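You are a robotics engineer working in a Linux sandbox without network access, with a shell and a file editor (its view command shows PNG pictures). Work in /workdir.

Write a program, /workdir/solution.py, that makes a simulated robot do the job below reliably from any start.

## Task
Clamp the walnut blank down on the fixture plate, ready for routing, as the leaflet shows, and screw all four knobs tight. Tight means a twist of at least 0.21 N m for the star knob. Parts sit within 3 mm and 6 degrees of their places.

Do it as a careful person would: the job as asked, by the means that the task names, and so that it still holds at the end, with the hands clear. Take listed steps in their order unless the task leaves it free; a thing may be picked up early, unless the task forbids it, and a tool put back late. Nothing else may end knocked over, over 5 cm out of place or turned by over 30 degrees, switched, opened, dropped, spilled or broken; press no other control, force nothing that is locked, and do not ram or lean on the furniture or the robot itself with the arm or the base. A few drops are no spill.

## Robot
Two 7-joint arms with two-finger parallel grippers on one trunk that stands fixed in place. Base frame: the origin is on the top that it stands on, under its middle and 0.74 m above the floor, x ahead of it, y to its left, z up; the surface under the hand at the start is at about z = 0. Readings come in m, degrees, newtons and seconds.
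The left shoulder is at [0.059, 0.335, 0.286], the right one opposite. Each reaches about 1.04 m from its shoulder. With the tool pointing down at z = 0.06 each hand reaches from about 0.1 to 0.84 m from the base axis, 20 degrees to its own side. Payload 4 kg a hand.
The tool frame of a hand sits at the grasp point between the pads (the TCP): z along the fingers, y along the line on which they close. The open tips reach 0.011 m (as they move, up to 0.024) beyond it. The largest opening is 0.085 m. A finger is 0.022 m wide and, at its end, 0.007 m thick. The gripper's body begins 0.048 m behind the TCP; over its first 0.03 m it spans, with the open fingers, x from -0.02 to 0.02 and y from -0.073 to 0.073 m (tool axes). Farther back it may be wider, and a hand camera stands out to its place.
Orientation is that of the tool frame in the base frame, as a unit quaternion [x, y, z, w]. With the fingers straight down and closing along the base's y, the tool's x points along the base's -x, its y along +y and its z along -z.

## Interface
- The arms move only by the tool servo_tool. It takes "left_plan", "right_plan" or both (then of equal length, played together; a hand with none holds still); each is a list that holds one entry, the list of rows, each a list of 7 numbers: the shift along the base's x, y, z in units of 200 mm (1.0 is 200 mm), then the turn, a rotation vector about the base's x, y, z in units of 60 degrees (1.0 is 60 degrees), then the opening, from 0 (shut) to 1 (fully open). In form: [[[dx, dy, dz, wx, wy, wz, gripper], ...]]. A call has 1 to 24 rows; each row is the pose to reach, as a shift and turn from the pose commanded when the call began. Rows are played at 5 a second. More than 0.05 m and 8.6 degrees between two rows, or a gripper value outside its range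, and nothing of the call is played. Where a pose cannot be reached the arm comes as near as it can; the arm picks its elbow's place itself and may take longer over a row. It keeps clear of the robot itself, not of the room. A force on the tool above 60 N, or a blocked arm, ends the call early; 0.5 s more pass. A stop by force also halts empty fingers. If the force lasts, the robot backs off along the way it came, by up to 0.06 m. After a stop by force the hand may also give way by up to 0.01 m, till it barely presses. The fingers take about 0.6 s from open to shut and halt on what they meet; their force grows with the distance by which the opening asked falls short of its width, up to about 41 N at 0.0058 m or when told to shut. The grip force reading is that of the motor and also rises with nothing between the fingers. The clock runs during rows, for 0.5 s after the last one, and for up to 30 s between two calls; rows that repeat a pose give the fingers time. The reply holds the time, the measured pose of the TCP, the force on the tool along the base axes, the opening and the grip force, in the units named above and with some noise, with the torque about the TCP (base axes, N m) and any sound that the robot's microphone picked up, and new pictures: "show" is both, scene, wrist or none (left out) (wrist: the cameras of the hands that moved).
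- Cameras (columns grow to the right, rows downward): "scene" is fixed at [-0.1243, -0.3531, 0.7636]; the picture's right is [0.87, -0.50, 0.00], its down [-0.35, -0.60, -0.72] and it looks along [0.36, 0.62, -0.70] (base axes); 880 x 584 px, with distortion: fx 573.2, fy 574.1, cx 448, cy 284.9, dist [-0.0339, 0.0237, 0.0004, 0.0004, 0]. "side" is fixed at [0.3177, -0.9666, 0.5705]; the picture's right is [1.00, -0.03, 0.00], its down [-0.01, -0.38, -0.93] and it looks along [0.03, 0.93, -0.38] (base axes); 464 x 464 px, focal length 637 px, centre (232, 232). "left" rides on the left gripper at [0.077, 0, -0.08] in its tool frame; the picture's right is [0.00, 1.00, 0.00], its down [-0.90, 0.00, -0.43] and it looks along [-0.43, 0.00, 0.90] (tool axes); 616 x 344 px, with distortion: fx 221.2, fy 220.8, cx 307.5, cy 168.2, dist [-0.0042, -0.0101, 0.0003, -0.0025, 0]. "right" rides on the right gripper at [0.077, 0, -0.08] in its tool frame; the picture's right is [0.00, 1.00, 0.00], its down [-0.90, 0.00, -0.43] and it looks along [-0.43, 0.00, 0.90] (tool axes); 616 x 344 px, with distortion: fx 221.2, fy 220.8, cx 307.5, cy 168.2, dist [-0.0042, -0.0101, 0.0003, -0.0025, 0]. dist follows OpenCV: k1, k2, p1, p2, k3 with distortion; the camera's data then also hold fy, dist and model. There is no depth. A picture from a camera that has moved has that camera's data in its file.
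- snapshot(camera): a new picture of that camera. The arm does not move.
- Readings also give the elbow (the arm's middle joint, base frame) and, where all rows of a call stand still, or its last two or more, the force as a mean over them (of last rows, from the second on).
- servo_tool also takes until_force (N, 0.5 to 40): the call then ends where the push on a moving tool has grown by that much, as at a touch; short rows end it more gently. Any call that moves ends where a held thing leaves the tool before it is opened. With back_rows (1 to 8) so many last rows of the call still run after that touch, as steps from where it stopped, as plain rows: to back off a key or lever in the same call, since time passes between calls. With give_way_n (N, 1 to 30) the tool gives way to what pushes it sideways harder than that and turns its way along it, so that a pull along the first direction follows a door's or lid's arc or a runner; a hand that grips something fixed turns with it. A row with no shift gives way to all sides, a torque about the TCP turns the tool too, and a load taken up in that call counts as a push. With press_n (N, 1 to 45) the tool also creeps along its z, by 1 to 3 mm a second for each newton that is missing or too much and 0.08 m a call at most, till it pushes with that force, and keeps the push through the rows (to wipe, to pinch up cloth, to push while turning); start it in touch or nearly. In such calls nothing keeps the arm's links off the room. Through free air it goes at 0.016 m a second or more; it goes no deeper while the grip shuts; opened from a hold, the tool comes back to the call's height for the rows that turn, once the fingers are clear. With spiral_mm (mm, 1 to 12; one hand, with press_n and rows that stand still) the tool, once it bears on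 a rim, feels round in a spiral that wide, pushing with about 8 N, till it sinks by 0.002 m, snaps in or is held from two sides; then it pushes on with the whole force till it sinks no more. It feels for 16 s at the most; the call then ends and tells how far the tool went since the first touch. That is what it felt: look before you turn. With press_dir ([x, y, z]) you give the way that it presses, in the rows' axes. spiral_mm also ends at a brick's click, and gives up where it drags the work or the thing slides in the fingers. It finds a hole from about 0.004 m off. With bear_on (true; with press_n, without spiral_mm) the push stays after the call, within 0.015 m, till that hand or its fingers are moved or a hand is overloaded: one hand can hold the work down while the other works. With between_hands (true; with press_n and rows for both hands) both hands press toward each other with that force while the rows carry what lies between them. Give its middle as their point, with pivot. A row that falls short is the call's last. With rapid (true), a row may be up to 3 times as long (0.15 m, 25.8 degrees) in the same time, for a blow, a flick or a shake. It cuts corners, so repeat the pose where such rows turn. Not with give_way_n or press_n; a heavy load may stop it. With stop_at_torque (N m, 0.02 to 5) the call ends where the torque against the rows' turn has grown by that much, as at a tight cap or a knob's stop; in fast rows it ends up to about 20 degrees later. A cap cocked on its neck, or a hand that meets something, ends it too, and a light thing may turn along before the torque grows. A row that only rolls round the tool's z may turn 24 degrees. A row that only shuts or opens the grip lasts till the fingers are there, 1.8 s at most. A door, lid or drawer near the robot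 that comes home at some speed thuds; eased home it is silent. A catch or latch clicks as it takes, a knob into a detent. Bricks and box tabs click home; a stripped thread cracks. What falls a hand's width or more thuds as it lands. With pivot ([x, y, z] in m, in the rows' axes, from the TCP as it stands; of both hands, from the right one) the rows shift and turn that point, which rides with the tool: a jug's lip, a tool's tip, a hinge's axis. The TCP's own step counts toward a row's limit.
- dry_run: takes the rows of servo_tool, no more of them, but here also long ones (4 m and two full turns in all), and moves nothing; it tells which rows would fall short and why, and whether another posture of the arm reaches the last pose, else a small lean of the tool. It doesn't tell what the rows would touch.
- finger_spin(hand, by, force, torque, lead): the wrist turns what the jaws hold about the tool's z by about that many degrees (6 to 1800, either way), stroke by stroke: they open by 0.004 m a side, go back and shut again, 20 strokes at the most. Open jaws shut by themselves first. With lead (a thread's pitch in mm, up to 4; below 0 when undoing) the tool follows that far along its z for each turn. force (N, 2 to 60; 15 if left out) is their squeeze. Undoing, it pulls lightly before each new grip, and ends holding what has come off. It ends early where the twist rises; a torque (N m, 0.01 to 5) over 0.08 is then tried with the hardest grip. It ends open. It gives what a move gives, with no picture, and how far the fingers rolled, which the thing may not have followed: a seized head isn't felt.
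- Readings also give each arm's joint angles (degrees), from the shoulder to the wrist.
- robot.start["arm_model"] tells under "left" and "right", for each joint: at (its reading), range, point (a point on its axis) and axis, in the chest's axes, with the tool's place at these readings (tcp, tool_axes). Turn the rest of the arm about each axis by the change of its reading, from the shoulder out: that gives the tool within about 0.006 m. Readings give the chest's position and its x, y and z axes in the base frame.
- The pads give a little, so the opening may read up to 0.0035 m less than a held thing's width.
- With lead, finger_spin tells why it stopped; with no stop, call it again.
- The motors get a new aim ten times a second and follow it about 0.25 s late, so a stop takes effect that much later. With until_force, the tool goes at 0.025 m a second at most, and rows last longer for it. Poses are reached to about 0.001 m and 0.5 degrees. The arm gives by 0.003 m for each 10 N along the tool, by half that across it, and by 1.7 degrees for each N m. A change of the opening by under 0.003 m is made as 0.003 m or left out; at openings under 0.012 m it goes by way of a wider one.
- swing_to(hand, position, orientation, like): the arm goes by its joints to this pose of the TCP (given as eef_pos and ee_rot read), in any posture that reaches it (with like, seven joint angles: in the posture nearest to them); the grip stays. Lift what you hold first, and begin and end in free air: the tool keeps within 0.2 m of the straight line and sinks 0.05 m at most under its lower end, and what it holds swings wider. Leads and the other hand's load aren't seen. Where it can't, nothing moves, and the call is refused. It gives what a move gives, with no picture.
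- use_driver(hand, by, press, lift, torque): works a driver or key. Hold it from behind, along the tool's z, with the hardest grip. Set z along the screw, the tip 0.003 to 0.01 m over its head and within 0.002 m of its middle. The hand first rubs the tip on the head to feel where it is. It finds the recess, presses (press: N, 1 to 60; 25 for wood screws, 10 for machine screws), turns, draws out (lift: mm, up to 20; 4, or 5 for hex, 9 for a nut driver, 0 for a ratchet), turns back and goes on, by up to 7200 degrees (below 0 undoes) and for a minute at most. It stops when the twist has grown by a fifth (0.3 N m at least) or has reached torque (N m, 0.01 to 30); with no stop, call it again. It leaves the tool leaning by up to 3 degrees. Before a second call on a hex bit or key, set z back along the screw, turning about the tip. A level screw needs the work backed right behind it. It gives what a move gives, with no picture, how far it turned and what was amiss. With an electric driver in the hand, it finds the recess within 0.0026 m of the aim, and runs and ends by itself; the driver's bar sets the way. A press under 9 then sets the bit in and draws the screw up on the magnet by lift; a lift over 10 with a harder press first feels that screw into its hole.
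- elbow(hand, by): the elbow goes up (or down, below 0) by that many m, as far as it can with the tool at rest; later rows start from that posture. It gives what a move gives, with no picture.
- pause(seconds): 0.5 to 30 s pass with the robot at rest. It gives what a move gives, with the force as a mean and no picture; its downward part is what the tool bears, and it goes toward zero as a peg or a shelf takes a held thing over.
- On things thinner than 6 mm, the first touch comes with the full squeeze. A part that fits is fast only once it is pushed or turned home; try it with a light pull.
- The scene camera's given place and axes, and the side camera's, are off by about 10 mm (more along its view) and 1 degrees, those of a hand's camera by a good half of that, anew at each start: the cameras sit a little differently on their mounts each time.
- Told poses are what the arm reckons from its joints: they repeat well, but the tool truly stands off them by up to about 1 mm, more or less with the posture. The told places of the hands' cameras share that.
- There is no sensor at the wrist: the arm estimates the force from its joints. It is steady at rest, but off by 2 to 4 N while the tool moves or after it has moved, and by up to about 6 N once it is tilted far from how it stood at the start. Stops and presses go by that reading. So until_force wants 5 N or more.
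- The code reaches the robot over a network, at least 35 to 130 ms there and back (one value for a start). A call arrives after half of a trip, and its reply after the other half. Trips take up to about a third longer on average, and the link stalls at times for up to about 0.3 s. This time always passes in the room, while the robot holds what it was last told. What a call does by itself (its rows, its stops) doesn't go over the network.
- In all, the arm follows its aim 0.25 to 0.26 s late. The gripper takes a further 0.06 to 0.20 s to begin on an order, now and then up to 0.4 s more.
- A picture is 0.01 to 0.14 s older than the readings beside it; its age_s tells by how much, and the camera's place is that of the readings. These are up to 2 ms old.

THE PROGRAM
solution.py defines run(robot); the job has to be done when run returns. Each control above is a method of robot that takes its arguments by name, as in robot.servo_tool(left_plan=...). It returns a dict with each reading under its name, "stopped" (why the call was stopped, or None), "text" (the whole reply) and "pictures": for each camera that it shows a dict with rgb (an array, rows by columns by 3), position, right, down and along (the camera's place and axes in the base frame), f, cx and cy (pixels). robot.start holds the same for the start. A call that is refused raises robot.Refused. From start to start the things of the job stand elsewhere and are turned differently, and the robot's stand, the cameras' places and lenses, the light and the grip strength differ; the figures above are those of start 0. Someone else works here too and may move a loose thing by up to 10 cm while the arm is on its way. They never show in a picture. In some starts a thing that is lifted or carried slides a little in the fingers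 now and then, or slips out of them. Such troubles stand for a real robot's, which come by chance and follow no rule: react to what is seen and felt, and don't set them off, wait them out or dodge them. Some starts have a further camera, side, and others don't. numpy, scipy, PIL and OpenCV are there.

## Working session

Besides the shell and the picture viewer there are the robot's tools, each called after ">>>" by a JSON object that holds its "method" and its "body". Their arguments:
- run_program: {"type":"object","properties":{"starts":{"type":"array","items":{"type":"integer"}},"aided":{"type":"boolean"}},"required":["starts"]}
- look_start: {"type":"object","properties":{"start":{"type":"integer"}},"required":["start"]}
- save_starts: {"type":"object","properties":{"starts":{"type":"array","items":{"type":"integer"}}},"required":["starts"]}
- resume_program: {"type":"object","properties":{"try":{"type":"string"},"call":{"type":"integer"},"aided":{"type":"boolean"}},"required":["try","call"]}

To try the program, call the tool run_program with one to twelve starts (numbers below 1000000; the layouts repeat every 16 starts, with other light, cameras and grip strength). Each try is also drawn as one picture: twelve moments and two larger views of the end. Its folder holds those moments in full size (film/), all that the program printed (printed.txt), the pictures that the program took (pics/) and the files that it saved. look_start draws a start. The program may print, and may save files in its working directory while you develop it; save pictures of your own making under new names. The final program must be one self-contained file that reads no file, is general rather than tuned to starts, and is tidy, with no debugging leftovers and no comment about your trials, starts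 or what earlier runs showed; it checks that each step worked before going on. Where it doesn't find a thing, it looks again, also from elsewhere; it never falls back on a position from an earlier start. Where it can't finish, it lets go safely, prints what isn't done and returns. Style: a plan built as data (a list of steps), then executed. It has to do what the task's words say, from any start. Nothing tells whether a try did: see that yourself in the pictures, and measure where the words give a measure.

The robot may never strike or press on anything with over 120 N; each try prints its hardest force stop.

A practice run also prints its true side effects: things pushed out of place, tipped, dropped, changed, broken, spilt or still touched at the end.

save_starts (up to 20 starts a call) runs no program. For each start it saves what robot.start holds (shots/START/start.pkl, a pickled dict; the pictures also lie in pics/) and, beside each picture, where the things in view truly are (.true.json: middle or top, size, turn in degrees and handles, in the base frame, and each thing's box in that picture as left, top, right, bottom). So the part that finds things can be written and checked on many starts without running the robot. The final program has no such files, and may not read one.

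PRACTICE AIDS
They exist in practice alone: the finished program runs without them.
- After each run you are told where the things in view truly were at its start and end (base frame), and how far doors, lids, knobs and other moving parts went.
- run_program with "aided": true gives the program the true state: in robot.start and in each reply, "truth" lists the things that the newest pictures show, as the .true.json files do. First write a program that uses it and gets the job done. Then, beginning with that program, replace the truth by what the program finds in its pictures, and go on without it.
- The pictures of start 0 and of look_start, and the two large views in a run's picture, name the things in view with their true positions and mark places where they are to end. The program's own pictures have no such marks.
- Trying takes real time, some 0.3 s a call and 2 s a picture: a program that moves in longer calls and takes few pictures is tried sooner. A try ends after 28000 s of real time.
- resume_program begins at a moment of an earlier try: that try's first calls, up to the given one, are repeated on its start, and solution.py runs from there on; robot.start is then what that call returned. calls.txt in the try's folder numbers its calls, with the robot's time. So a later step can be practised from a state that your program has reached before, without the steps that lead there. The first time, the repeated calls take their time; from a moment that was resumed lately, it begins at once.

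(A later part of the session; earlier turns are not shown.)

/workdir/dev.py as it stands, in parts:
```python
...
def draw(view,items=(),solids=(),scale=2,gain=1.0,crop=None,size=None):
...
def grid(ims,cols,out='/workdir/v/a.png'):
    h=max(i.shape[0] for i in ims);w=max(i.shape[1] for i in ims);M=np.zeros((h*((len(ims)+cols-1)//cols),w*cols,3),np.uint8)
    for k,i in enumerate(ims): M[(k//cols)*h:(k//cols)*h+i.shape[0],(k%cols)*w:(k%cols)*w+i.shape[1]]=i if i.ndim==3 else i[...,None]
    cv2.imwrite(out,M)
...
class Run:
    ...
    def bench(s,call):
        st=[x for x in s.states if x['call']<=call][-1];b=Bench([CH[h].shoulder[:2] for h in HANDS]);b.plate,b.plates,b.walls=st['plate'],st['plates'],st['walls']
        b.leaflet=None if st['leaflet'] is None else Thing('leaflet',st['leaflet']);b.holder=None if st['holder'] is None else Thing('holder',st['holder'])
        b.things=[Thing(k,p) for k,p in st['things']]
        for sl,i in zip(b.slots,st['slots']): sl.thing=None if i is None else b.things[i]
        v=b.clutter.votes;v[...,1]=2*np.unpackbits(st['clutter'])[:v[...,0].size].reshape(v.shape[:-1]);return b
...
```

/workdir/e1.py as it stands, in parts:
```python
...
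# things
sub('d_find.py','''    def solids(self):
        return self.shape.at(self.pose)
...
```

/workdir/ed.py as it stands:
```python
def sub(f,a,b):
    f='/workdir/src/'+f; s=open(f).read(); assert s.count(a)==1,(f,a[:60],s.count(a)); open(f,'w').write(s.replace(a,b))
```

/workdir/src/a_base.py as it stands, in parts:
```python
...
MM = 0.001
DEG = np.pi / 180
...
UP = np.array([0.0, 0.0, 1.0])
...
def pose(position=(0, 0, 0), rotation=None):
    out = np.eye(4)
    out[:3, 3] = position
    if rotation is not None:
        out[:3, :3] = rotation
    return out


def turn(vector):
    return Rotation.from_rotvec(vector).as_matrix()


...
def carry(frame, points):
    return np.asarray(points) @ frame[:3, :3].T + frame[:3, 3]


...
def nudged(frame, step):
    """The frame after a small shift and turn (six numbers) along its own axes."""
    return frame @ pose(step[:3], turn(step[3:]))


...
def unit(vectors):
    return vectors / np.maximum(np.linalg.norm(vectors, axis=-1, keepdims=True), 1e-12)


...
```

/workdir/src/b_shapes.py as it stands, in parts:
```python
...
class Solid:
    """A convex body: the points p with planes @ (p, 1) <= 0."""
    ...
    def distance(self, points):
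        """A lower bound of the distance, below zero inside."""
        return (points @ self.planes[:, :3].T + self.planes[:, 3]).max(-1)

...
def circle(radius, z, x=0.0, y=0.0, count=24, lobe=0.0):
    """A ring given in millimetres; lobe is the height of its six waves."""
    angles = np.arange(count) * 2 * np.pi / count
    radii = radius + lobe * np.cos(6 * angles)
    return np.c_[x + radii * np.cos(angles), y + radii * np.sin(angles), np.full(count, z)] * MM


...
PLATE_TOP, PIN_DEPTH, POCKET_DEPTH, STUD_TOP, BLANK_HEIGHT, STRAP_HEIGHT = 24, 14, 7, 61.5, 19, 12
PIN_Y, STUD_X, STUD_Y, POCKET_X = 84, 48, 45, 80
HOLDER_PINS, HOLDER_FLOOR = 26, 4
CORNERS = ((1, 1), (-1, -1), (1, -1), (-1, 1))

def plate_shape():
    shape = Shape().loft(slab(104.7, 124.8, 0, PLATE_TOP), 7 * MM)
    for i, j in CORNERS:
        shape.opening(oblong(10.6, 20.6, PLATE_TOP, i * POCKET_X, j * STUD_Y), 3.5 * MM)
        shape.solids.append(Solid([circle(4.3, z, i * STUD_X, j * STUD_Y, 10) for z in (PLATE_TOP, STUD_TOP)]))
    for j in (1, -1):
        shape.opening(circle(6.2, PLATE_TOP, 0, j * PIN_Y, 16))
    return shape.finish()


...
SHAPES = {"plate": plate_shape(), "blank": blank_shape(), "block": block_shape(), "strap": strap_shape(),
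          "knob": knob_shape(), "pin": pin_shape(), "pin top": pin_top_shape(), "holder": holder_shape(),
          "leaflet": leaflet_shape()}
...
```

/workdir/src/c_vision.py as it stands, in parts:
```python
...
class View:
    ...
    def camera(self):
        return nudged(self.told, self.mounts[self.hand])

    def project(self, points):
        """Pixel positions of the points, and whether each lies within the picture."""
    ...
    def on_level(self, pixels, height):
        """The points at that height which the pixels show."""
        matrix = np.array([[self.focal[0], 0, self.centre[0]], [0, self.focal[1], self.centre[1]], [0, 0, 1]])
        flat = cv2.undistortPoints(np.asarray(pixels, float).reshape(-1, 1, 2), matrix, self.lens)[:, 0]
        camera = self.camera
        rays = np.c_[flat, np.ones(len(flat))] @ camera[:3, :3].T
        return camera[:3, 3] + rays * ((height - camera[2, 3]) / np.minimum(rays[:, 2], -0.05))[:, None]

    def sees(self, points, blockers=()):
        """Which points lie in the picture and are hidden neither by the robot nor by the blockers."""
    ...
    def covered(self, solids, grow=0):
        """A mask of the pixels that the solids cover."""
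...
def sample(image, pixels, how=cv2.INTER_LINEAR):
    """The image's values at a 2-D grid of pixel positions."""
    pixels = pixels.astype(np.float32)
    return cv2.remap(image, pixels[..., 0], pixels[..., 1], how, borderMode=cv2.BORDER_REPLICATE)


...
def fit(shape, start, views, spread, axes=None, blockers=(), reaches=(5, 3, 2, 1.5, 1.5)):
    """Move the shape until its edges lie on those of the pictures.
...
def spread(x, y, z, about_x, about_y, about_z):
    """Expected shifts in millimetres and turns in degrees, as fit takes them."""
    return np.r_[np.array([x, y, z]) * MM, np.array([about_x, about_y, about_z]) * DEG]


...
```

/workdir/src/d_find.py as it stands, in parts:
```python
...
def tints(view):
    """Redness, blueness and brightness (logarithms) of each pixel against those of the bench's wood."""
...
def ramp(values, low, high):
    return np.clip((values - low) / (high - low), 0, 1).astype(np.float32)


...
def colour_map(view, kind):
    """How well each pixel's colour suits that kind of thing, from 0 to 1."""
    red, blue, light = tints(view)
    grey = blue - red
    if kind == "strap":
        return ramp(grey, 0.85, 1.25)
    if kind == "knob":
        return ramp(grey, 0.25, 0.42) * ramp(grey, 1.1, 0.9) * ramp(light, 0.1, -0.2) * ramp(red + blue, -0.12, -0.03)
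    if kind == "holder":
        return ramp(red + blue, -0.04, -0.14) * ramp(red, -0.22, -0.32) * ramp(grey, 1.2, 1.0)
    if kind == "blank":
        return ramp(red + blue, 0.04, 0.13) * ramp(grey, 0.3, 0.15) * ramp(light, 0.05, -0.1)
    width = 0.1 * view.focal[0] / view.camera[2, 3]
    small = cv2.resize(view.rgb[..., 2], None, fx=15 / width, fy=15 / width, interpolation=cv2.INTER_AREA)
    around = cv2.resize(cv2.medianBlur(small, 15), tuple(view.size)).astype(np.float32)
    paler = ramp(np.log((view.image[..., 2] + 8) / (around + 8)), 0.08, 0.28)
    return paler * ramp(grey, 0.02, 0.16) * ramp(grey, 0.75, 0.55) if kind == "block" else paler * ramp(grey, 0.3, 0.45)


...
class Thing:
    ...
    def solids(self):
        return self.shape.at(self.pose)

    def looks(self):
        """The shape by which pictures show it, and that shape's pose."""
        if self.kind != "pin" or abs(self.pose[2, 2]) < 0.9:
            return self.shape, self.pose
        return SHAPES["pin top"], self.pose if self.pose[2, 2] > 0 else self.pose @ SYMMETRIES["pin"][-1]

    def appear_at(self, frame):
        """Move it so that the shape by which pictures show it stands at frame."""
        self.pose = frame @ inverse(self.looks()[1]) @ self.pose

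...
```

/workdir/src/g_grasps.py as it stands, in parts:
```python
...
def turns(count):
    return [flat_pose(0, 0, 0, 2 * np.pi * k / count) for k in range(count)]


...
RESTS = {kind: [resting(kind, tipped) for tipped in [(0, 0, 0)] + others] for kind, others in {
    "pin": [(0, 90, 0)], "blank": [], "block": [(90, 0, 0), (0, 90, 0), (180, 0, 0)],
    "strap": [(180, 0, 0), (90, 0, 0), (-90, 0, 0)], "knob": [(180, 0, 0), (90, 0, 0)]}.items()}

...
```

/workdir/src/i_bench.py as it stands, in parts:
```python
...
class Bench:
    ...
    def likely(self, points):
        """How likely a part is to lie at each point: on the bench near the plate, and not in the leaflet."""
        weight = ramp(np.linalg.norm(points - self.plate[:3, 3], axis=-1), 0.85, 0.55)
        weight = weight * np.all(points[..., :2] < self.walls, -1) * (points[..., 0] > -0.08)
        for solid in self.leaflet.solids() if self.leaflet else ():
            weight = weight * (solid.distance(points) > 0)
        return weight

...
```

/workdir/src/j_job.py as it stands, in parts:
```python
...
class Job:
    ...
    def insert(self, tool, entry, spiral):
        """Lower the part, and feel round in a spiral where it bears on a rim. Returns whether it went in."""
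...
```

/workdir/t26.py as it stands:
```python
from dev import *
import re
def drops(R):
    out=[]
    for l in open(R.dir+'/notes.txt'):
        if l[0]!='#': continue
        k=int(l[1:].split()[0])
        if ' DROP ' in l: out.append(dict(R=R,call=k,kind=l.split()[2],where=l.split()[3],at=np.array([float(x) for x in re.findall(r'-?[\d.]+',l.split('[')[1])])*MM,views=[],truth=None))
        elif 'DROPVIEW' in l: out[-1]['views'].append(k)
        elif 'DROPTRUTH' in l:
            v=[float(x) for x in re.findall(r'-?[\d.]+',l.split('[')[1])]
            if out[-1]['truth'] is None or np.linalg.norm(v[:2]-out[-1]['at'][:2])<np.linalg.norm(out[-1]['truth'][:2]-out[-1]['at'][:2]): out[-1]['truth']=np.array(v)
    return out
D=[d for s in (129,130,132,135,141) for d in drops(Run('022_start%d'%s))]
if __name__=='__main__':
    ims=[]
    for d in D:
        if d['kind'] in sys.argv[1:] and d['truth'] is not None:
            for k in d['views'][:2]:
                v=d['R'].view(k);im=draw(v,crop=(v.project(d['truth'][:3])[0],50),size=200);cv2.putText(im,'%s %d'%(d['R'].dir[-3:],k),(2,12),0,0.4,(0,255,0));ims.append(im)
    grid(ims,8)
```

View /workdir/v/a.png

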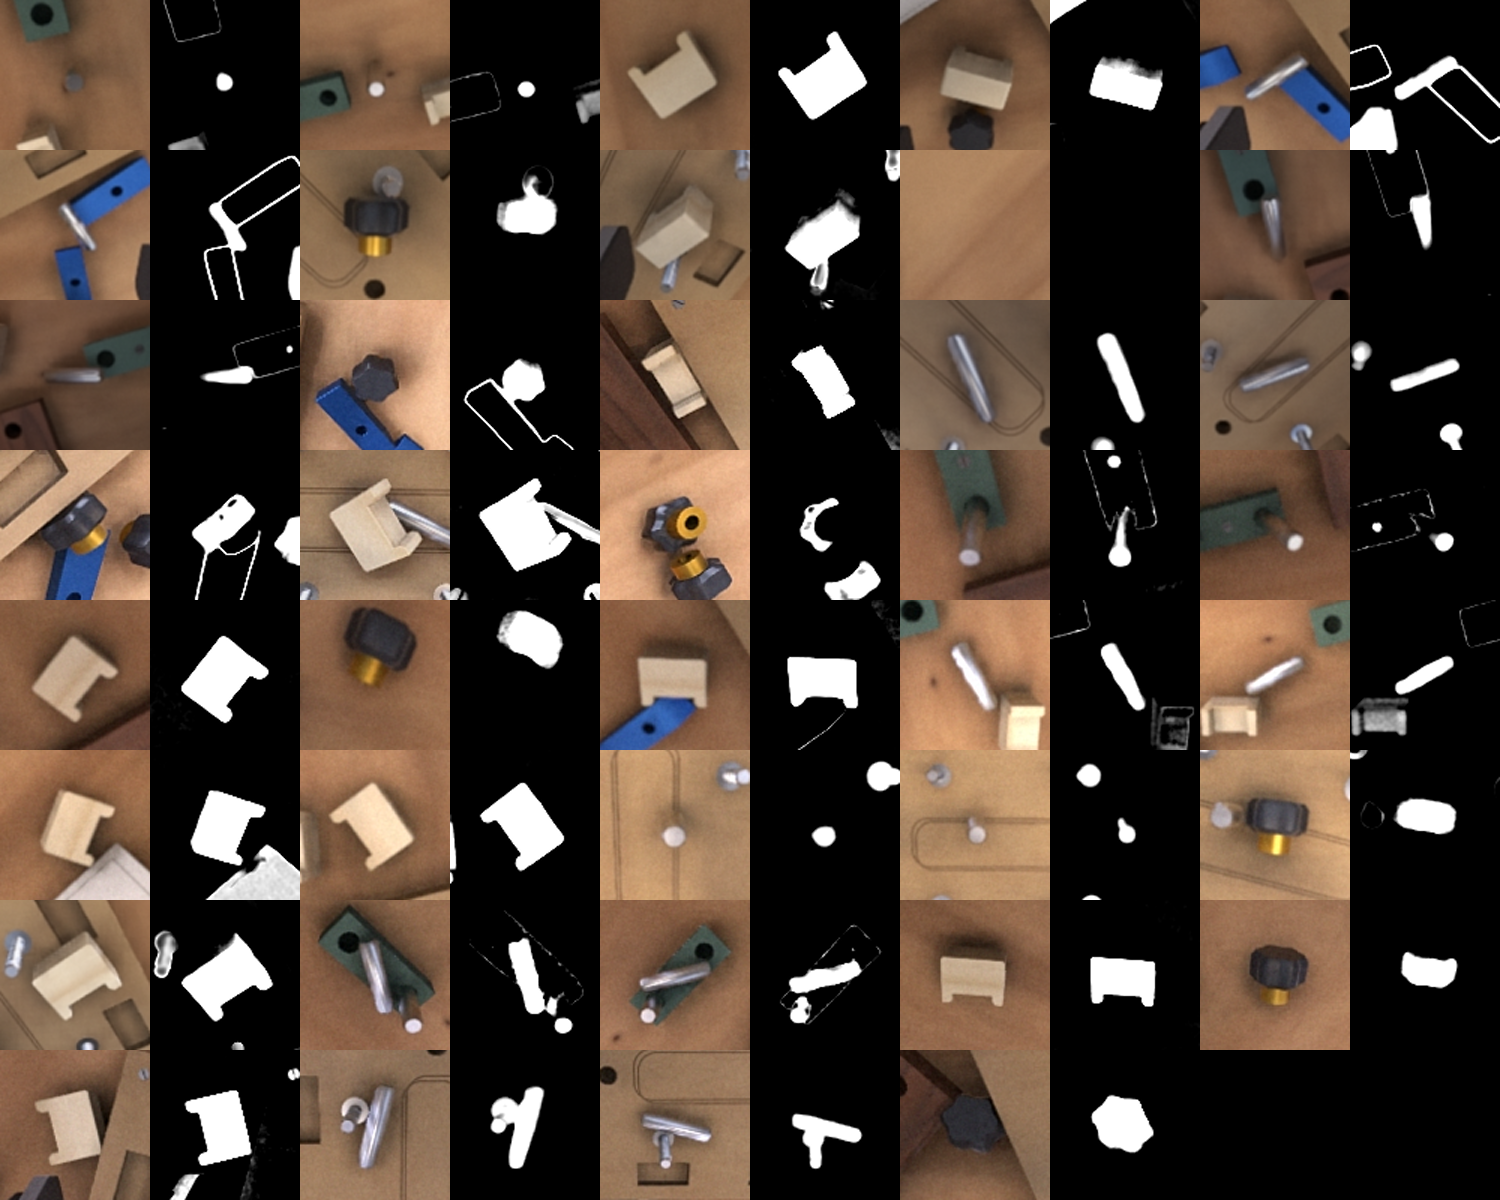

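```bash
cd /workdir && python3 - <<'E'
from t26 import *
for s,k,p in ((129,133,None),(135,116,None),(130,146,None)):
    d=[d for d in D if d['R'].dir.endswith(str(s)) and d['views'] and d['views'][0]>=k and d['kind']=='knob'][0]
    v=d['R'].view(d['views'][0]);c=v.project(d['truth'][:3])[0].astype(int);r,b,l=(a[c[1]-30:c[1]+30,c[0]-30:c[0]+30] for a in tints(v))
    m=b<-0.3;print(m.sum(),np.percentile(r[m],[5,50,95]),np.percentile(b[m],[5,25,50,95]),np.percentile(l[m],[5,50,95]),'rest',np.percentile(tints(v)[1],[0.5,1,5]))
E
python3 - <<'E'
import sys;sys.path.insert(0,'/workdir')
from ed import sub
sub('b_shapes.py','''        shape.solids.append(Solid([circle(4.3, z, i * STUD_X, j * STUD_Y, 10) for z in (PLATE_TOP, STUD_TOP)]))
''','''        for radius, top in ((4.3, STUD_TOP), (8.5, PLATE_TOP + 0.5)):
            shape.solids.append(Solid([circle(radius, z, i * STUD_X, j * STUD_Y, 10) for z in (PLATE_TOP, top)]))
''')
sub('d_find.py','''    if kind == "holder":
        return''','''    if kind == "pin":
        return ramp(grey, 0.25, 0.45) * ramp(grey, 1.2, 1.0) * ramp(red + blue, -0.15, -0.05)
    if kind == "holder":
        return''')
sub('d_find.py','''    return paler * ramp(grey, 0.02, 0.16) * ramp(grey, 0.75, 0.55) if kind == "block" else paler * ramp(grey, 0.3, 0.45)
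''','''    return paler * ramp(grey, 0.02, 0.16) * ramp(grey, 0.75, 0.55)
''')
open('/workdir/src/d_find.py','a').write('''

class Patches:
    """Where a view shows the colour of a kind of part, leaving out the robot and known solids of like colour."""

    def __init__(self, view, kind, known):
        colour = colour_map(view, kind)
        if kind == "knob":
            colour = np.maximum(colour, ramp(tints(view)[1], -0.3, -0.45))     # its brass boss
        masks = [view.covered([solid], 2) for solid in known]
        self.view, self.heeded = view, ~view.covered(view.robot, 3)
        for mask in masks:
            self.heeded &= ~(mask & (colour[mask].sum() > 0.3 * mask.sum()))
        self.colour = cv2.morphologyEx(colour, cv2.MORPH_OPEN, np.ones((4, 4))) * self.heeded

    def rays(self, radius):
        """Directions from the camera to the patches that are of a size for a part of that radius."""
        _, _, stats, centres = cv2.connectedComponentsWithStats((self.colour > 0.5).astype(np.uint8))
        rays = self.view.on_level(centres, 0.0) - self.view.camera[:3, 3]
        sizes = np.sqrt(stats[:, cv2.CC_STAT_AREA]) * np.linalg.norm(rays, axis=1) / self.view.focal[0]
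        return unit(rays[(sizes > 0.22 * radius) & (sizes < 4 * radius)])

    def overlap(self, shape, frames, centre, radius):
        """For each pose, the share that the shape's silhouette and the colour round centre have in common."""
        view, middle = self.view, self.view.project(centre)[0]
        scale = 22 * np.linalg.norm(view.project(centre + radius * view.camera[:3, 0])[0] - middle) ** -1
        window = middle + (np.moveaxis(np.indices((64, 64))[::-1], 0, -1) - 32) / scale
        colour, heeded = (sample(a.astype(np.float32), window) for a in (self.colour, self.heeded))
        outlines = [view.project(solid.corners @ frames[:, :3, :3].transpose(0, 2, 1) + frames[:, None, :3, 3])[0]
                    for solid in shape.solids]
        outlines = [(4 * ((outline - middle) * scale + 32)).astype(np.int32) for outline in outlines]
        sums, layers = [], np.dstack([colour, heeded]).reshape(-1, 2)
        for hulls in zip(*outlines):
            mask = np.zeros((64, 64), np.float32)
            for hull in hulls:
                cv2.fillConvexPoly(mask, cv2.convexHull(hull), 1, shift=2)
            sums.append(mask.reshape(-1) @ layers)
        both, inside = np.transpose(sums)
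        return both / (inside + colour.sum() - both + 5)


def crossings(patches, radius):
    """Points at which rays to patches in two views meet, those that all the views bear out best first."""
    points = []
    for one, two in itertools.combinations(patches, 2):
        start, end = one.view.camera[:3, 3], two.view.camera[:3, 3]
        for a, b in itertools.product(one.rays(radius), two.rays(radius)):
            s, t = np.linalg.lstsq(np.c_[a, -b], end - start, rcond=None)[0]
            if np.linalg.norm(start + s * a - end - t * b) < 0.35 * radius and a @ b < 0.99:
                points.append((start + s * a + end + t * b) / 2)
    points = np.array([point for point in points if -0.005 < point[2] < 0.1]).reshape(-1, 3)
    support = np.zeros(len(points))
    for each in patches if len(points) else ():
        blurred = cv2.GaussianBlur(each.colour, (0, 0), 0.4 * radius * each.view.focal[0] / each.view.camera[2, 3])
        support += sample(blurred, each.view.project(points)[0][None])[0]
    return points[np.argsort(-support)]


def best_silhouettes(shape, centre, radius, patches):
    """The poses of the shape, its middle about at centre, whose silhouettes best fill the patches."""
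    def overlap(frames):
        return np.mean([each.overlap(shape, frames, centre, radius) for each in patches], 0)

    chance, frames = np.random.default_rng(0), np.tile(np.eye(4), (2500, 1, 1))
    frames[:, :3, :3] = Rotation.from_quat(chance.normal(size=(len(frames), 4))).as_matrix()
    frames[:, :3, 3] = centre
    centred = pose(-shape.middle)
    frames = frames[np.argsort(-overlap(frames @ centred))[:40]]
    for size, keep in ((1.0, 24), (0.6, 12), (0.35, 8)):
        steps = chance.normal(size=(len(frames), 30, 6)) * size * np.r_[[0.1 * radius] * 3, [6 * DEG] * 3]
        tried = np.array([[frame] + [nudged(frame, step) for step in some] for frame, some in zip(frames, steps)])
        scores = overlap(tried.reshape(-1, 4, 4) @ centred).reshape(len(frames), -1)
        frames = tried[np.arange(len(frames)), scores.argmax(1)][np.argsort(-scores.max(1))[:keep]]
    return frames @ centred


def find_fallen(kind, views, likely, known):
    """A part of that kind, lying any way round on anything, as two or more views show it best; or None."""
    shape, patches, found, tried = SHAPES[kind], [Patches(view, kind, known) for view in views], [], []
    for centre in crossings(patches, shape.radius):
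        if len(tried) == 4 or not likely(centre) or any(np.linalg.norm(centre - other) < 0.012 for other in tried):
            continue
        tried.append(centre)
        seeing = [each for each in patches if each.view.sees(centre[None])[0]]
        things = [Thing(kind, frame) for frame in best_silhouettes(shape, centre, shape.radius, seeing)] if seeing else []
        if kind == "pin" and seeing and centre[2] > 0.042:
            things.append(Thing(kind, pose(centre - UP * 0.05)))
        for thing in things:
            look, start = thing.looks()
            loose = spread(4, 4, 4, 6, 6, 6) if look is shape else spread(3, 3, 3, 0.1, 0.1, 0.1)
            seen = fit(look, start, [each.view for each in seeing], loose, None, (), (4, 3, 2, 1.5, 1.5))
            thing.appear_at(seen.pose)
            overlap = np.mean([each.overlap(look, seen.pose[None], centre, shape.radius) for each in seeing])
            corners = carry(thing.pose, shape.points)
            aloft = min([abs(corners[:, 2].min())] + [max(solid.distance(corners).min(), 0) for solid in known])
            thing.score = np.sqrt(seen.support * overlap) / (1 + (aloft / 0.008) ** 2)
            thing.why = (seen.support, overlap, aloft * 1000)  # DEV
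        found += things
    return max(found, key=lambda thing: thing.score, default=None)
''')
E
cat > t28.py <<'E'
from t26 import *
ims=[];added={}
for d in D:
    R=d['R']
    if len(d['views'])<2 or d['truth'] is None: continue
    b=R.bench(d['call']);V=[R.view(k) for k in d['views']];t0=time.time()
    # earlier fallen things: use what was found for them
    for t in b.things:
        for o in added.get(R.dir,[]):
            if o.kind==t.kind and np.linalg.norm(o.middle-t.middle)<0.012: t.pose=o.pose
    th=find_fallen(d['kind'],V,b.likely,b.solids()) if d['kind'] in sys.argv[1:] or len(sys.argv)==1 else None
    if th is None:
        if d['kind'] in sys.argv[1:] or len(sys.argv)==1: print(R.dir[-3:],d['call'],d['kind'],'NONE',d['truth'])
        continue
    added.setdefault(R.dir,[]).append(th)
    print(R.dir[-3:],d['call'],d['kind'],'score %.2f'%th.score,np.array(th.why),'err',(th.middle-d['truth'][:3])*1000,'tilt %.0f / %.0f'%(np.degrees(np.arccos(th.pose[2,2])),d['truth'][4]),'%.0fs'%(time.time()-t0),flush=True)
    v=V[0];im=draw(v,[th.looks()],crop=(v.project(th.middle)[0],50 if d['kind']!='blank' else 130),size=200);cv2.putText(im,'%s %d'%(R.dir[-3:],d['call']),(2,12),0,0.4,(0,255,0));ims.append(im)
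grid(ims,8)
E
time python3 t28.py
```

```text
230 [-0.05 -0.01  0.1 ] [-0.69 -0.57 -0.51 -0.32] [-0.42  0.08  0.49] rest [-0.06 -0.05 -0.04]
217 [-0.26  0.02  0.09] [-0.68 -0.6  -0.51 -0.33] [-0.36 -0.11  0.58] rest [-0.33 -0.06 -0.04]
166 [-0.03  0.03  0.11] [-0.65 -0.59 -0.52 -0.33] [-0.45 -0.08  0.38] rest [-0.14 -0.13 -0.1 ]
129 39 pin score 0.42 [0.44 0.4  0.  ] err [-9.13 88.78  9.38] tilt 0 / 0 2s
129 52 block score 0.81 [0.82 0.8  0.07] err [-0.19  0.16  0.22] tilt 90 / 90 1s
129 71 strap score 0.77 [0.76 0.79 0.97] err [-0.11 -0.24  1.14] tilt 177 / 180 1s
129 99 block score 0.75 [0.82 0.7  0.3 ] err [-1.21 -1.21  0.18] tilt 178 / 180 2s
129 117 pin score 0.51 [0.45 0.6  1.28] err [-0.06  0.61  2.73] tilt 75 / 90 2s
129 132 knob score 0.66 [0.67 0.65 0.  ] err [ 0.07 -0.49 -0.  ] tilt 90 / 90 3s
129 162 block score 0.72 [0.75 0.75 1.61] err [-0.33 -1.06  1.29] tilt 179 / 180 2s
129 174 knob score 0.46 [0.38 0.65 2.05] err [-3.71  1.08  6.71] tilt 120 / 0 2s
129 189 strap score 0.69 [0.58 0.81 0.  ] err [ 0.01 -0.61  1.36] tilt 3 / 180 1s
129 202 blank score 0.83 [0.78 0.87 0.  ] err [-0.56 -0.25  0.36] tilt 149 / 29 1s
130 50 pin score 0.54 [0.46 0.65 0.13] err [ 0.57 -0.   -6.3 ] tilt 147 / 60 2s
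130 80 strap score 0.62 [0.52 0.8  1.65] err [ 0.82 -0.09  2.51] tilt 51 / 180 1s
130 95 knob score 0.67 [0.72 0.63 0.64] err [  48.07 -175.56    2.18] tilt 92 / 0 2s
130 108 block score 0.57 [0.49 0.67 0.21] err [-0.62  1.52  5.49] tilt 90 / 0 2s
130 126 pin score 0.51 [0.41 0.64 0.97] err [-0.84 -0.81  1.07] tilt 90 / 90 1s
130 145 knob score 0.54 [0.46 0.64 0.  ] err [2.48 0.42 8.71] tilt 88 / 98 1s
130 173 block score 0.78 [0.74 0.83 0.  ] err [-0.22  0.26 -0.18] tilt 55 / 58 1s
130 190 knob score 0.55 [0.48 0.63 0.  ] err [-0.23  4.35  8.08] tilt 125 / 180 3s
130 203 strap score 0.71 [0.65 0.78 0.  ] err [-0.47  0.88 -2.27] tilt 169 / 20 2s
130 218 blank score 0.71 [0.69 0.72 0.  ] err [-1.44 -1.13 -0.04] tilt 176 / 4 1s
132 39 pin score 0.44 [0.36 0.55 0.  ] err [-3.84 -8.87 -1.12] tilt 0 / 26 2s
132 54 block score 0.85 [0.83 0.87 0.1 ] err [ 0.37 -0.6   0.92] tilt 89 / 90 2s
132 66 strap score 0.70 [0.61 0.81 0.53] err [-0.33  0.36  0.05] tilt 1 / 180 1s
132 81 knob score 0.53 [0.49 0.65 1.98] err [-0.77  0.87  3.29] tilt 86 / 90 3s
132 94 block score 0.73 [0.73 0.74 0.  ] err [-0.31 -0.48  0.51] tilt 89 / 90 2s
135 45 pin score 0.61 [0.5  0.74 0.  ] err [ 0.64 -1.64  1.76] tilt 96 / 90 2s
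135 57 block score 0.78 [0.87 0.7  0.04] err [ 0.3  -0.47  1.23] tilt 87 / 90 1s
135 72 strap score 0.71 [0.64 0.79 0.  ] err [-0.42  0.11  0.29] tilt 159 / 20 1s
135 88 block score 0.59 [0.55 0.78 2.66] err [ 2.89 -1.25 15.14] tilt 156 / 90 2s
135 103 pin score 0.40 [0.39 0.41 0.14] err [  34.13 -169.35  -25.79] tilt 77 / 0 2s
135 115 knob score 0.62 [0.61 0.64 0.  ] err [-1.06 -0.12  0.68] tilt 93 / 90 2s
135 140 block score 0.81 [0.84 0.78 0.  ] err [-0.   -0.77 -0.01] tilt 91 / 90 2s
135 164 strap score 0.53 [0.39 0.73 0.  ] err [-2.67 -1.03  7.62] tilt 49 / 0 2s
135 178 blank score 0.72 [0.71 0.73 0.  ] err [ 0.2  -0.75 -0.71] tilt 176 / 3 2s
141 45 pin score 0.62 [0.53 0.74 0.  ] err [ 0.58 -0.86 -0.6 ] tilt 91 / 90 1s
141 58 block score 0.83 [0.88 0.8  0.97] err [ 0.07  0.3  -0.28] tilt 89 / 90 1s
141 71 strap score 0.79 [0.86 0.81 1.94] err [ 0.17 -0.1  -1.09] tilt 1 / 0 1s
141 86 knob score 0.62 [0.63 0.62 0.05] err [-0.48 -0.09  0.7 ] tilt 62 / 64 3s
141 100 block score 0.72 [0.65 0.79 0.  ] err [-0.51 -1.2   2.45] tilt 148 / 90 2s
141 117 pin score 0.59 [0.47 0.73 0.  ] err [-0.05 -0.97  6.96] tilt 109 / 90 2s
141 133 knob score 0.57 [0.43 0.76 0.  ] err [ 1.76 -3.99 10.23] tilt 162 / 35 2s
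141 175 strap score 0.85 [0.88 0.83 0.  ] err [ 0.71  0.53 -1.38] tilt 5 / 0 0s
141 190 blank score 0.67 [0.58 0.77 0.  ] err [-0.74 -0.96 -2.8 ] tilt 13 / 12 1s
real	1m16.236s
user	1m15.104s
sys	0m0.833s
```

View /workdir/v/a.png

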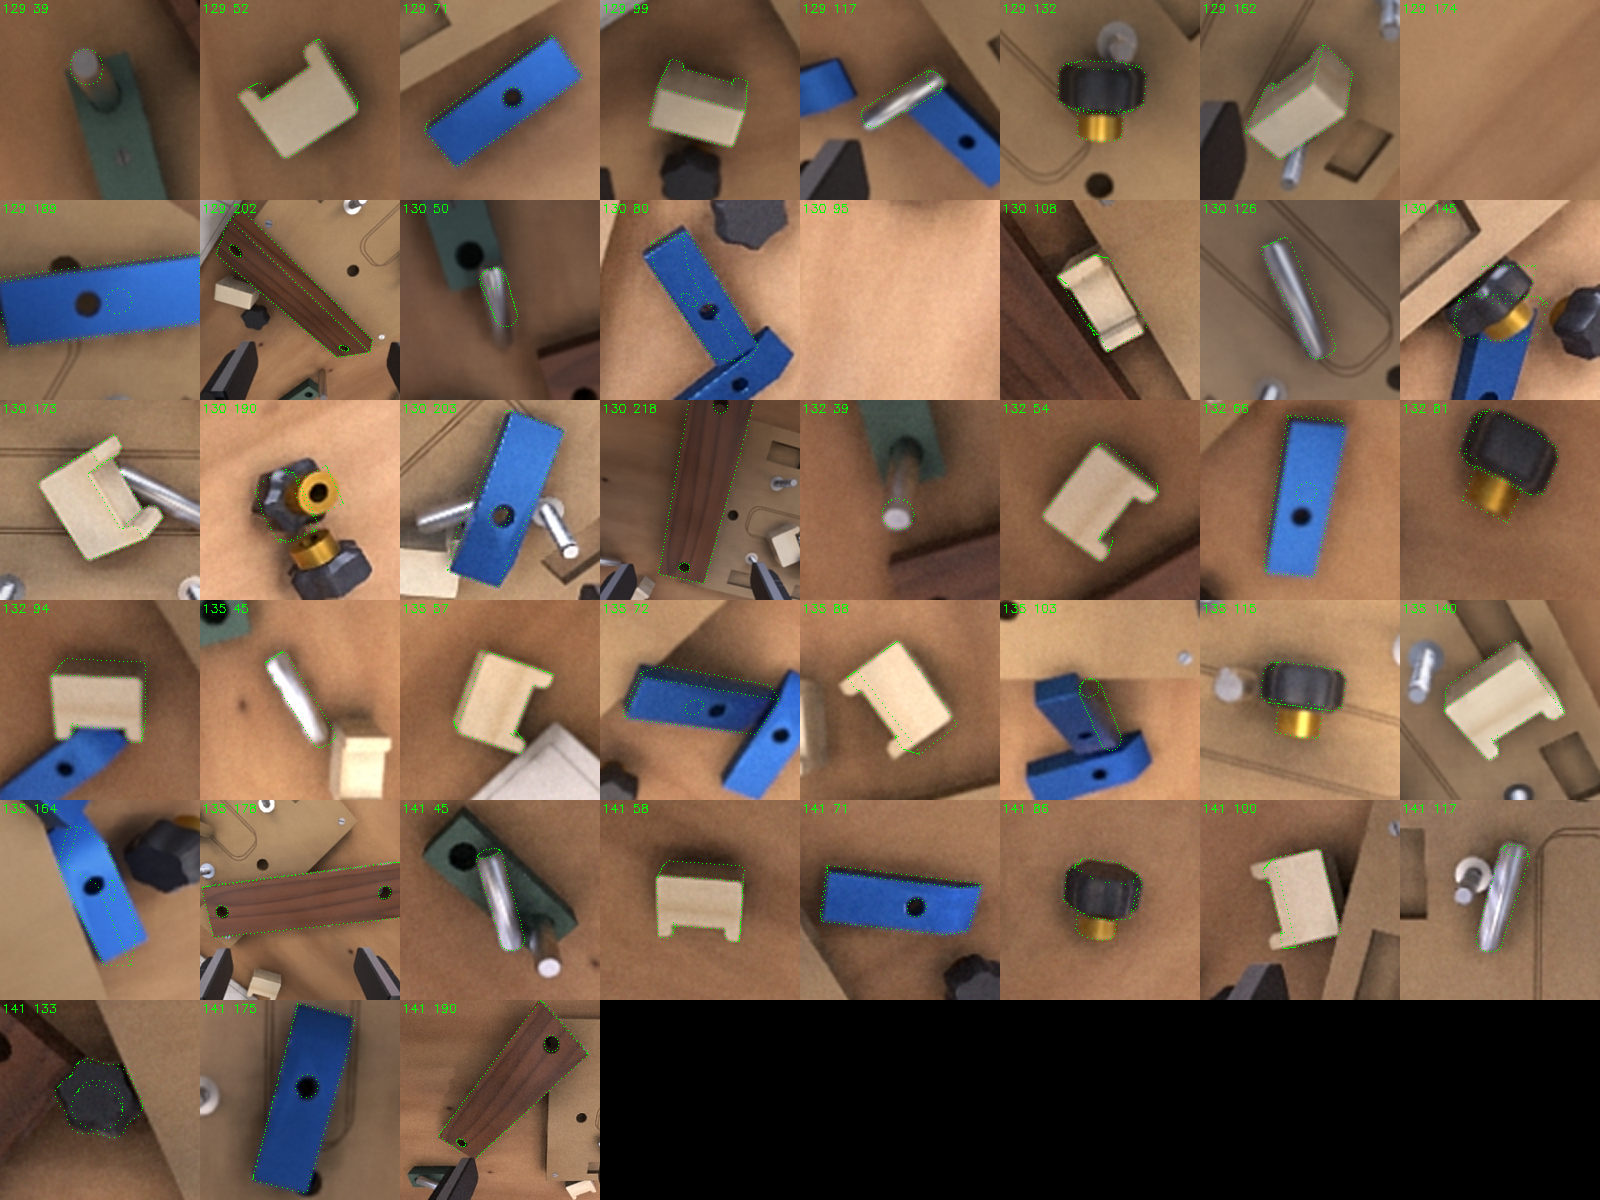

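```bash
cd /workdir && python3 - <<'E'
s=open('src/d_find.py').read()
i=s.index('def best_silhouettes');s=s[:i]+'''def silhouettes(kind, centre, patches):
    """Poses of a part, its middle about at centre, whose silhouettes fill the patches: resting flat, or any way round."""
    shape, chance = SHAPES[kind], np.random.default_rng(0)
    centred = pose(-shape.middle)

    def best(frames, keep):
        scores = np.mean([each.overlap(shape, frames.reshape(-1, 4, 4) @ centred, centre, shape.radius) for each in patches], 0)
        ranks = np.argsort(-scores.reshape(frames.shape[:2]))[:, :keep]
        return frames[np.arange(len(frames))[:, None], ranks].reshape(-1, 4, 4)

    def varied(frames, sizes):
        return np.array([[frame] + [pose(frame[:3, 3] + step[:3], turn(step[3:]) @ frame[:3, :3])
                                    for step in chance.normal(size=(24, 6)) * sizes] for frame in frames])

    tumbled = Rotation.from_quat(chance.normal(size=(2500, 4))).as_matrix()
    tumbled = best(np.array([[pose(centre, rotation) for rotation in tumbled]]), 32)
    flat = []
    for rest in RESTS[kind]:
        heights = np.array(LEVELS) * MM + carry(rest, shape.middle)[2]
        place = np.r_[centre[:2], heights[np.argmin(np.abs(heights - centre[2] + 0.004))]]
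        flat += [[pose(place, (yaw @ rest)[:3, :3]) for yaw in quarter] for quarter in np.split(np.array(turns(48)), 4)]
    flat = best(np.array(flat), 1)
    for size in (1.0, 0.5):
        tumbled = best(varied(tumbled, size * np.r_[[0.1 * shape.radius] * 3, [6 * DEG] * 3]), 1)
        flat = best(varied(flat, size * np.r_[[0.1 * shape.radius] * 2, 0, 0, 0, 3 * DEG]), 1)
    flipped = [frame @ pose(rotation=turn(axis * np.pi)) for frame in best(tumbled[None], 5) for axis in np.eye(3)]
    return np.concatenate([flat, tumbled, flipped]) @ centred


def find_fallen(kind, views, likely, known):
    """A part of that kind, lying any way round on anything, as two or more views show it best; or None."""
    shape, solids = SHAPES[kind], [solid for thing in known for solid in thing.solids()]
    alike = [solid for thing in known if thing.kind == kind for solid in thing.solids()]
    patches, found, tried = [Patches(view, kind, solids) for view in views], [], []
    for centre in crossings(patches, shape.radius):
        seeing = [each for each in patches if each.view.sees(centre[None])[0]]
        taken = [np.linalg.norm(centre - other) - 0.008 for other in tried] + [solid.distance(centre) for solid in alike]
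        if len(tried) == 6 or len(seeing) < 2 or not likely(centre) or min(taken, default=1) < 0.005:
            continue
        tried.append(centre)
        frames = list(silhouettes(kind, centre, seeing)) + [pose(centre - UP * 0.05)] * int(kind == "pin" and centre[2] > 0.042)
        for thing in (Thing(kind, frame) for frame in frames):
            look, start = thing.looks()
            loose = spread(4, 4, 4, 5, 5, 5) if look is shape else spread(3, 3, 3, 0.1, 0.1, 0.1)
            seen = fit(look, start, [each.view for each in seeing], loose, None, (), (4, 3, 2, 1.5))
            thing.appear_at(seen.pose)
            overlap = np.mean([each.overlap(look, seen.pose[None], centre, shape.radius) for each in seeing])
            points = carry(thing.pose, shape.points)
            aloft = min([abs(points[:, 2].min())] + [max(solid.distance(points).min(), 0) for solid in solids])
            thing.score = seen.support * np.sqrt(overlap) / (1 + (aloft / 0.008) ** 2)
            thing.why = (seen.support, overlap, aloft * 1000)  # DEV
            found.append(thing)
    return max(found, key=lambda thing: thing.score, default=None)
'''
s=s.replace('np.ones((4, 4))) * self.heeded','np.ones((3, 3))) * self.heeded')
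s=s.replace('''        outlines = [(4 * ((outline - middle) * scale + 32)).astype(np.int32) for outline in outlines]''','''        outlines = [(outline - middle) * scale + 32 for outline in outlines]
        outlines = [(4 * (a - 0.5 * np.sign(a - a.mean(1, keepdims=True)))).round().astype(np.int32) for a in outlines]''')
open('src/d_find.py','w').write(s)
from ed import sub
sub('b_shapes.py','''CORNERS = ''','''LEVELS = (0, PLATE_TOP, PLATE_TOP + BLANK_HEIGHT)     # the flat tops on which a part can lie
CORNERS = ''')
sub('g_grasps.py','''"knob": [(180, 0, 0), (90, 0, 0)]}''','''"knob": [(180, 0, 0), (90, 0, 0)]}''')
E
sed -i 's/b.likely,b.solids())/b.likely,[Thing("plate",b.plate),b.leaflet,b.holder]+b.things)/' t28.py
time python3 t28.py
```

```text
129 39 pin score 0.43 [0.61 0.51 0.1 ] err [-1.08  0.36 -0.1 ] tilt 0 / 0 11s
129 52 block score 0.77 [0.82 0.88 0.05] err [-0.16  0.26  0.19] tilt 90 / 90 6s
129 71 strap score 0.70 [0.77 0.84 0.59] err [-0.47 -0.44  0.54] tilt 178 / 180 8s
129 99 block score 0.71 [0.82 0.76 0.27] err [-1.21 -1.21  0.15] tilt 178 / 180 12s
129 117 pin score 0.40 [0.49 0.66 0.88] err [-0.07  0.44  3.34] tilt 103 / 90 3s
129 132 knob score 0.57 [0.68 0.7  0.  ] err [ 0.03 -0.55 -0.1 ] tilt 91 / 90 10s
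129 162 block score 0.68 [0.78 0.8  1.34] err [ 0.07 -1.19  1.04] tilt 179 / 180 7s
129 174 knob score 0.69 [0.86 0.67 0.93] err [-0.7   0.88  0.63] tilt 1 / 0 12s
129 189 strap score 0.65 [0.69 0.88 0.4 ] err [-0.04 -0.39  0.77] tilt 179 / 180 5s
129 202 blank score 0.56 [0.61 0.86 0.  ] err [ 0.11  0.67 -2.64] tilt 149 / 29 2s
130 50 pin score 0.41 [0.52 0.63 0.  ] err [ 0.09 -1.33 -3.  ] tilt 121 / 60 2s
130 80 strap score 0.77 [0.86 0.82 0.62] err [ 0.97 -0.65  0.94] tilt 179 / 180 2s
130 95 knob score 0.59 [0.71 0.7  0.23] err [  48.21 -175.77    1.72] tilt 92 / 0 10s
130 108 block score 0.60 [0.74 0.67 0.66] err [-0.23 -0.21 -0.77] tilt 1 / 0 11s
130 126 pin score 0.39 [0.47 0.68 0.  ] err [-1.59 -0.69 -1.73] tilt 78 / 90 3s
130 145 knob score 0.41 [0.51 0.64 0.  ] err [ 0.18 -2.12 -0.34] tilt 113 / 98 9s
130 173 block score 0.72 [0.76 0.9  0.  ] err [ 0.16 -0.26 -0.08] tilt 58 / 58 4s
130 190 knob score 0.63 [0.8  0.62 0.  ] err [ 0.68 -0.13  1.25] tilt 179 / 180 11s
130 203 strap score 0.73 [0.79 0.86 0.  ] err [-0.17  0.25  1.22] tilt 20 / 20 5s
130 218 blank score 0.61 [0.69 0.78 0.  ] err [-1.45 -1.13 -0.06] tilt 176 / 4 2s
132 39 pin score 0.31 [0.4  0.59 0.  ] err [-5.03 -9.09 -3.97] tilt 0 / 26 8s
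132 54 block score 0.79 [0.83 0.91 0.09] err [ 0.37 -0.58  0.91] tilt 89 / 90 11s
132 66 strap score 0.74 [0.79 0.89 0.6 ] err [-0.42  0.31 -0.22] tilt 179 / 180 7s
132 81 knob score 0.53 [0.63 0.71 0.08] err [-0.22  0.5   0.37] tilt 91 / 90 10s
132 94 block score 0.65 [0.73 0.8  0.  ] err [-0.35 -0.54  0.46] tilt 89 / 90 11s
135 45 pin score 0.44 [0.51 0.74 0.  ] err [0.11 0.51 0.37] tilt 96 / 90 4s
135 57 block score 0.76 [0.87 0.76 0.22] err [ 0.27 -0.42  1.24] tilt 87 / 90 4s
135 72 strap score 0.68 [0.75 0.82 0.  ] err [-0.05 -0.84  0.26] tilt 19 / 20 9s
135 88 block score 0.75 [0.8  0.88 0.1 ] err [-0.61 -0.72  0.64] tilt 89 / 90 6s
135 103 pin score 0.35 [0.57 0.38 0.  ] err [  36.84 -168.98  -27.98] tilt 105 / 0 7s
135 115 knob score 0.52 [0.62 0.7  0.48] err [-1.19 -0.17  1.  ] tilt 94 / 90 10s
135 140 block score 0.77 [0.84 0.84 0.03] err [-0.01 -0.76 -0.02] tilt 91 / 90 6s
135 164 strap score 0.48 [0.59 0.68 0.  ] err [-0.89 -1.24 -0.2 ] tilt 2 / 0 9s
135 178 blank score 0.64 [0.72 0.79 0.  ] err [ 0.24 -0.72 -0.52] tilt 3 / 3 10s
141 45 pin score 0.46 [0.53 0.76 0.  ] err [ 0.56 -0.86 -0.65] tilt 91 / 90 5s
141 58 block score 0.81 [0.88 0.88 0.86] err [ 0.09  0.28 -0.29] tilt 89 / 90 3s
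141 71 strap score 0.78 [0.86 0.89 1.58] err [ 0.16 -0.02 -1.09] tilt 1 / 0 3s
141 86 knob score 0.40 [0.5  0.68 1.12] err [-0.82  0.88  2.21] tilt 85 / 64 6s
141 100 block score 0.62 [0.73 0.72 0.  ] err [-0.4  -0.08 -0.02] tilt 91 / 90 7s
141 117 pin score 0.47 [0.55 0.74 0.  ] err [-2.81 -1.46 -4.78] tilt 93 / 90 8s
141 133 knob score 0.48 [0.54 0.8  0.  ] err [ 1.98 -1.43  3.1 ] tilt 23 / 35 11s
141 175 strap score 0.84 [0.88 0.92 0.  ] err [ 0.74  0.55 -1.74] tilt 5 / 0 4s
141 190 blank score 0.65 [0.74 0.79 0.  ] err [-0.29  0.01 -0.87] tilt 12 / 12 4s
real	5m0.512s
user	4m56.043s
sys	0m1.079s
```

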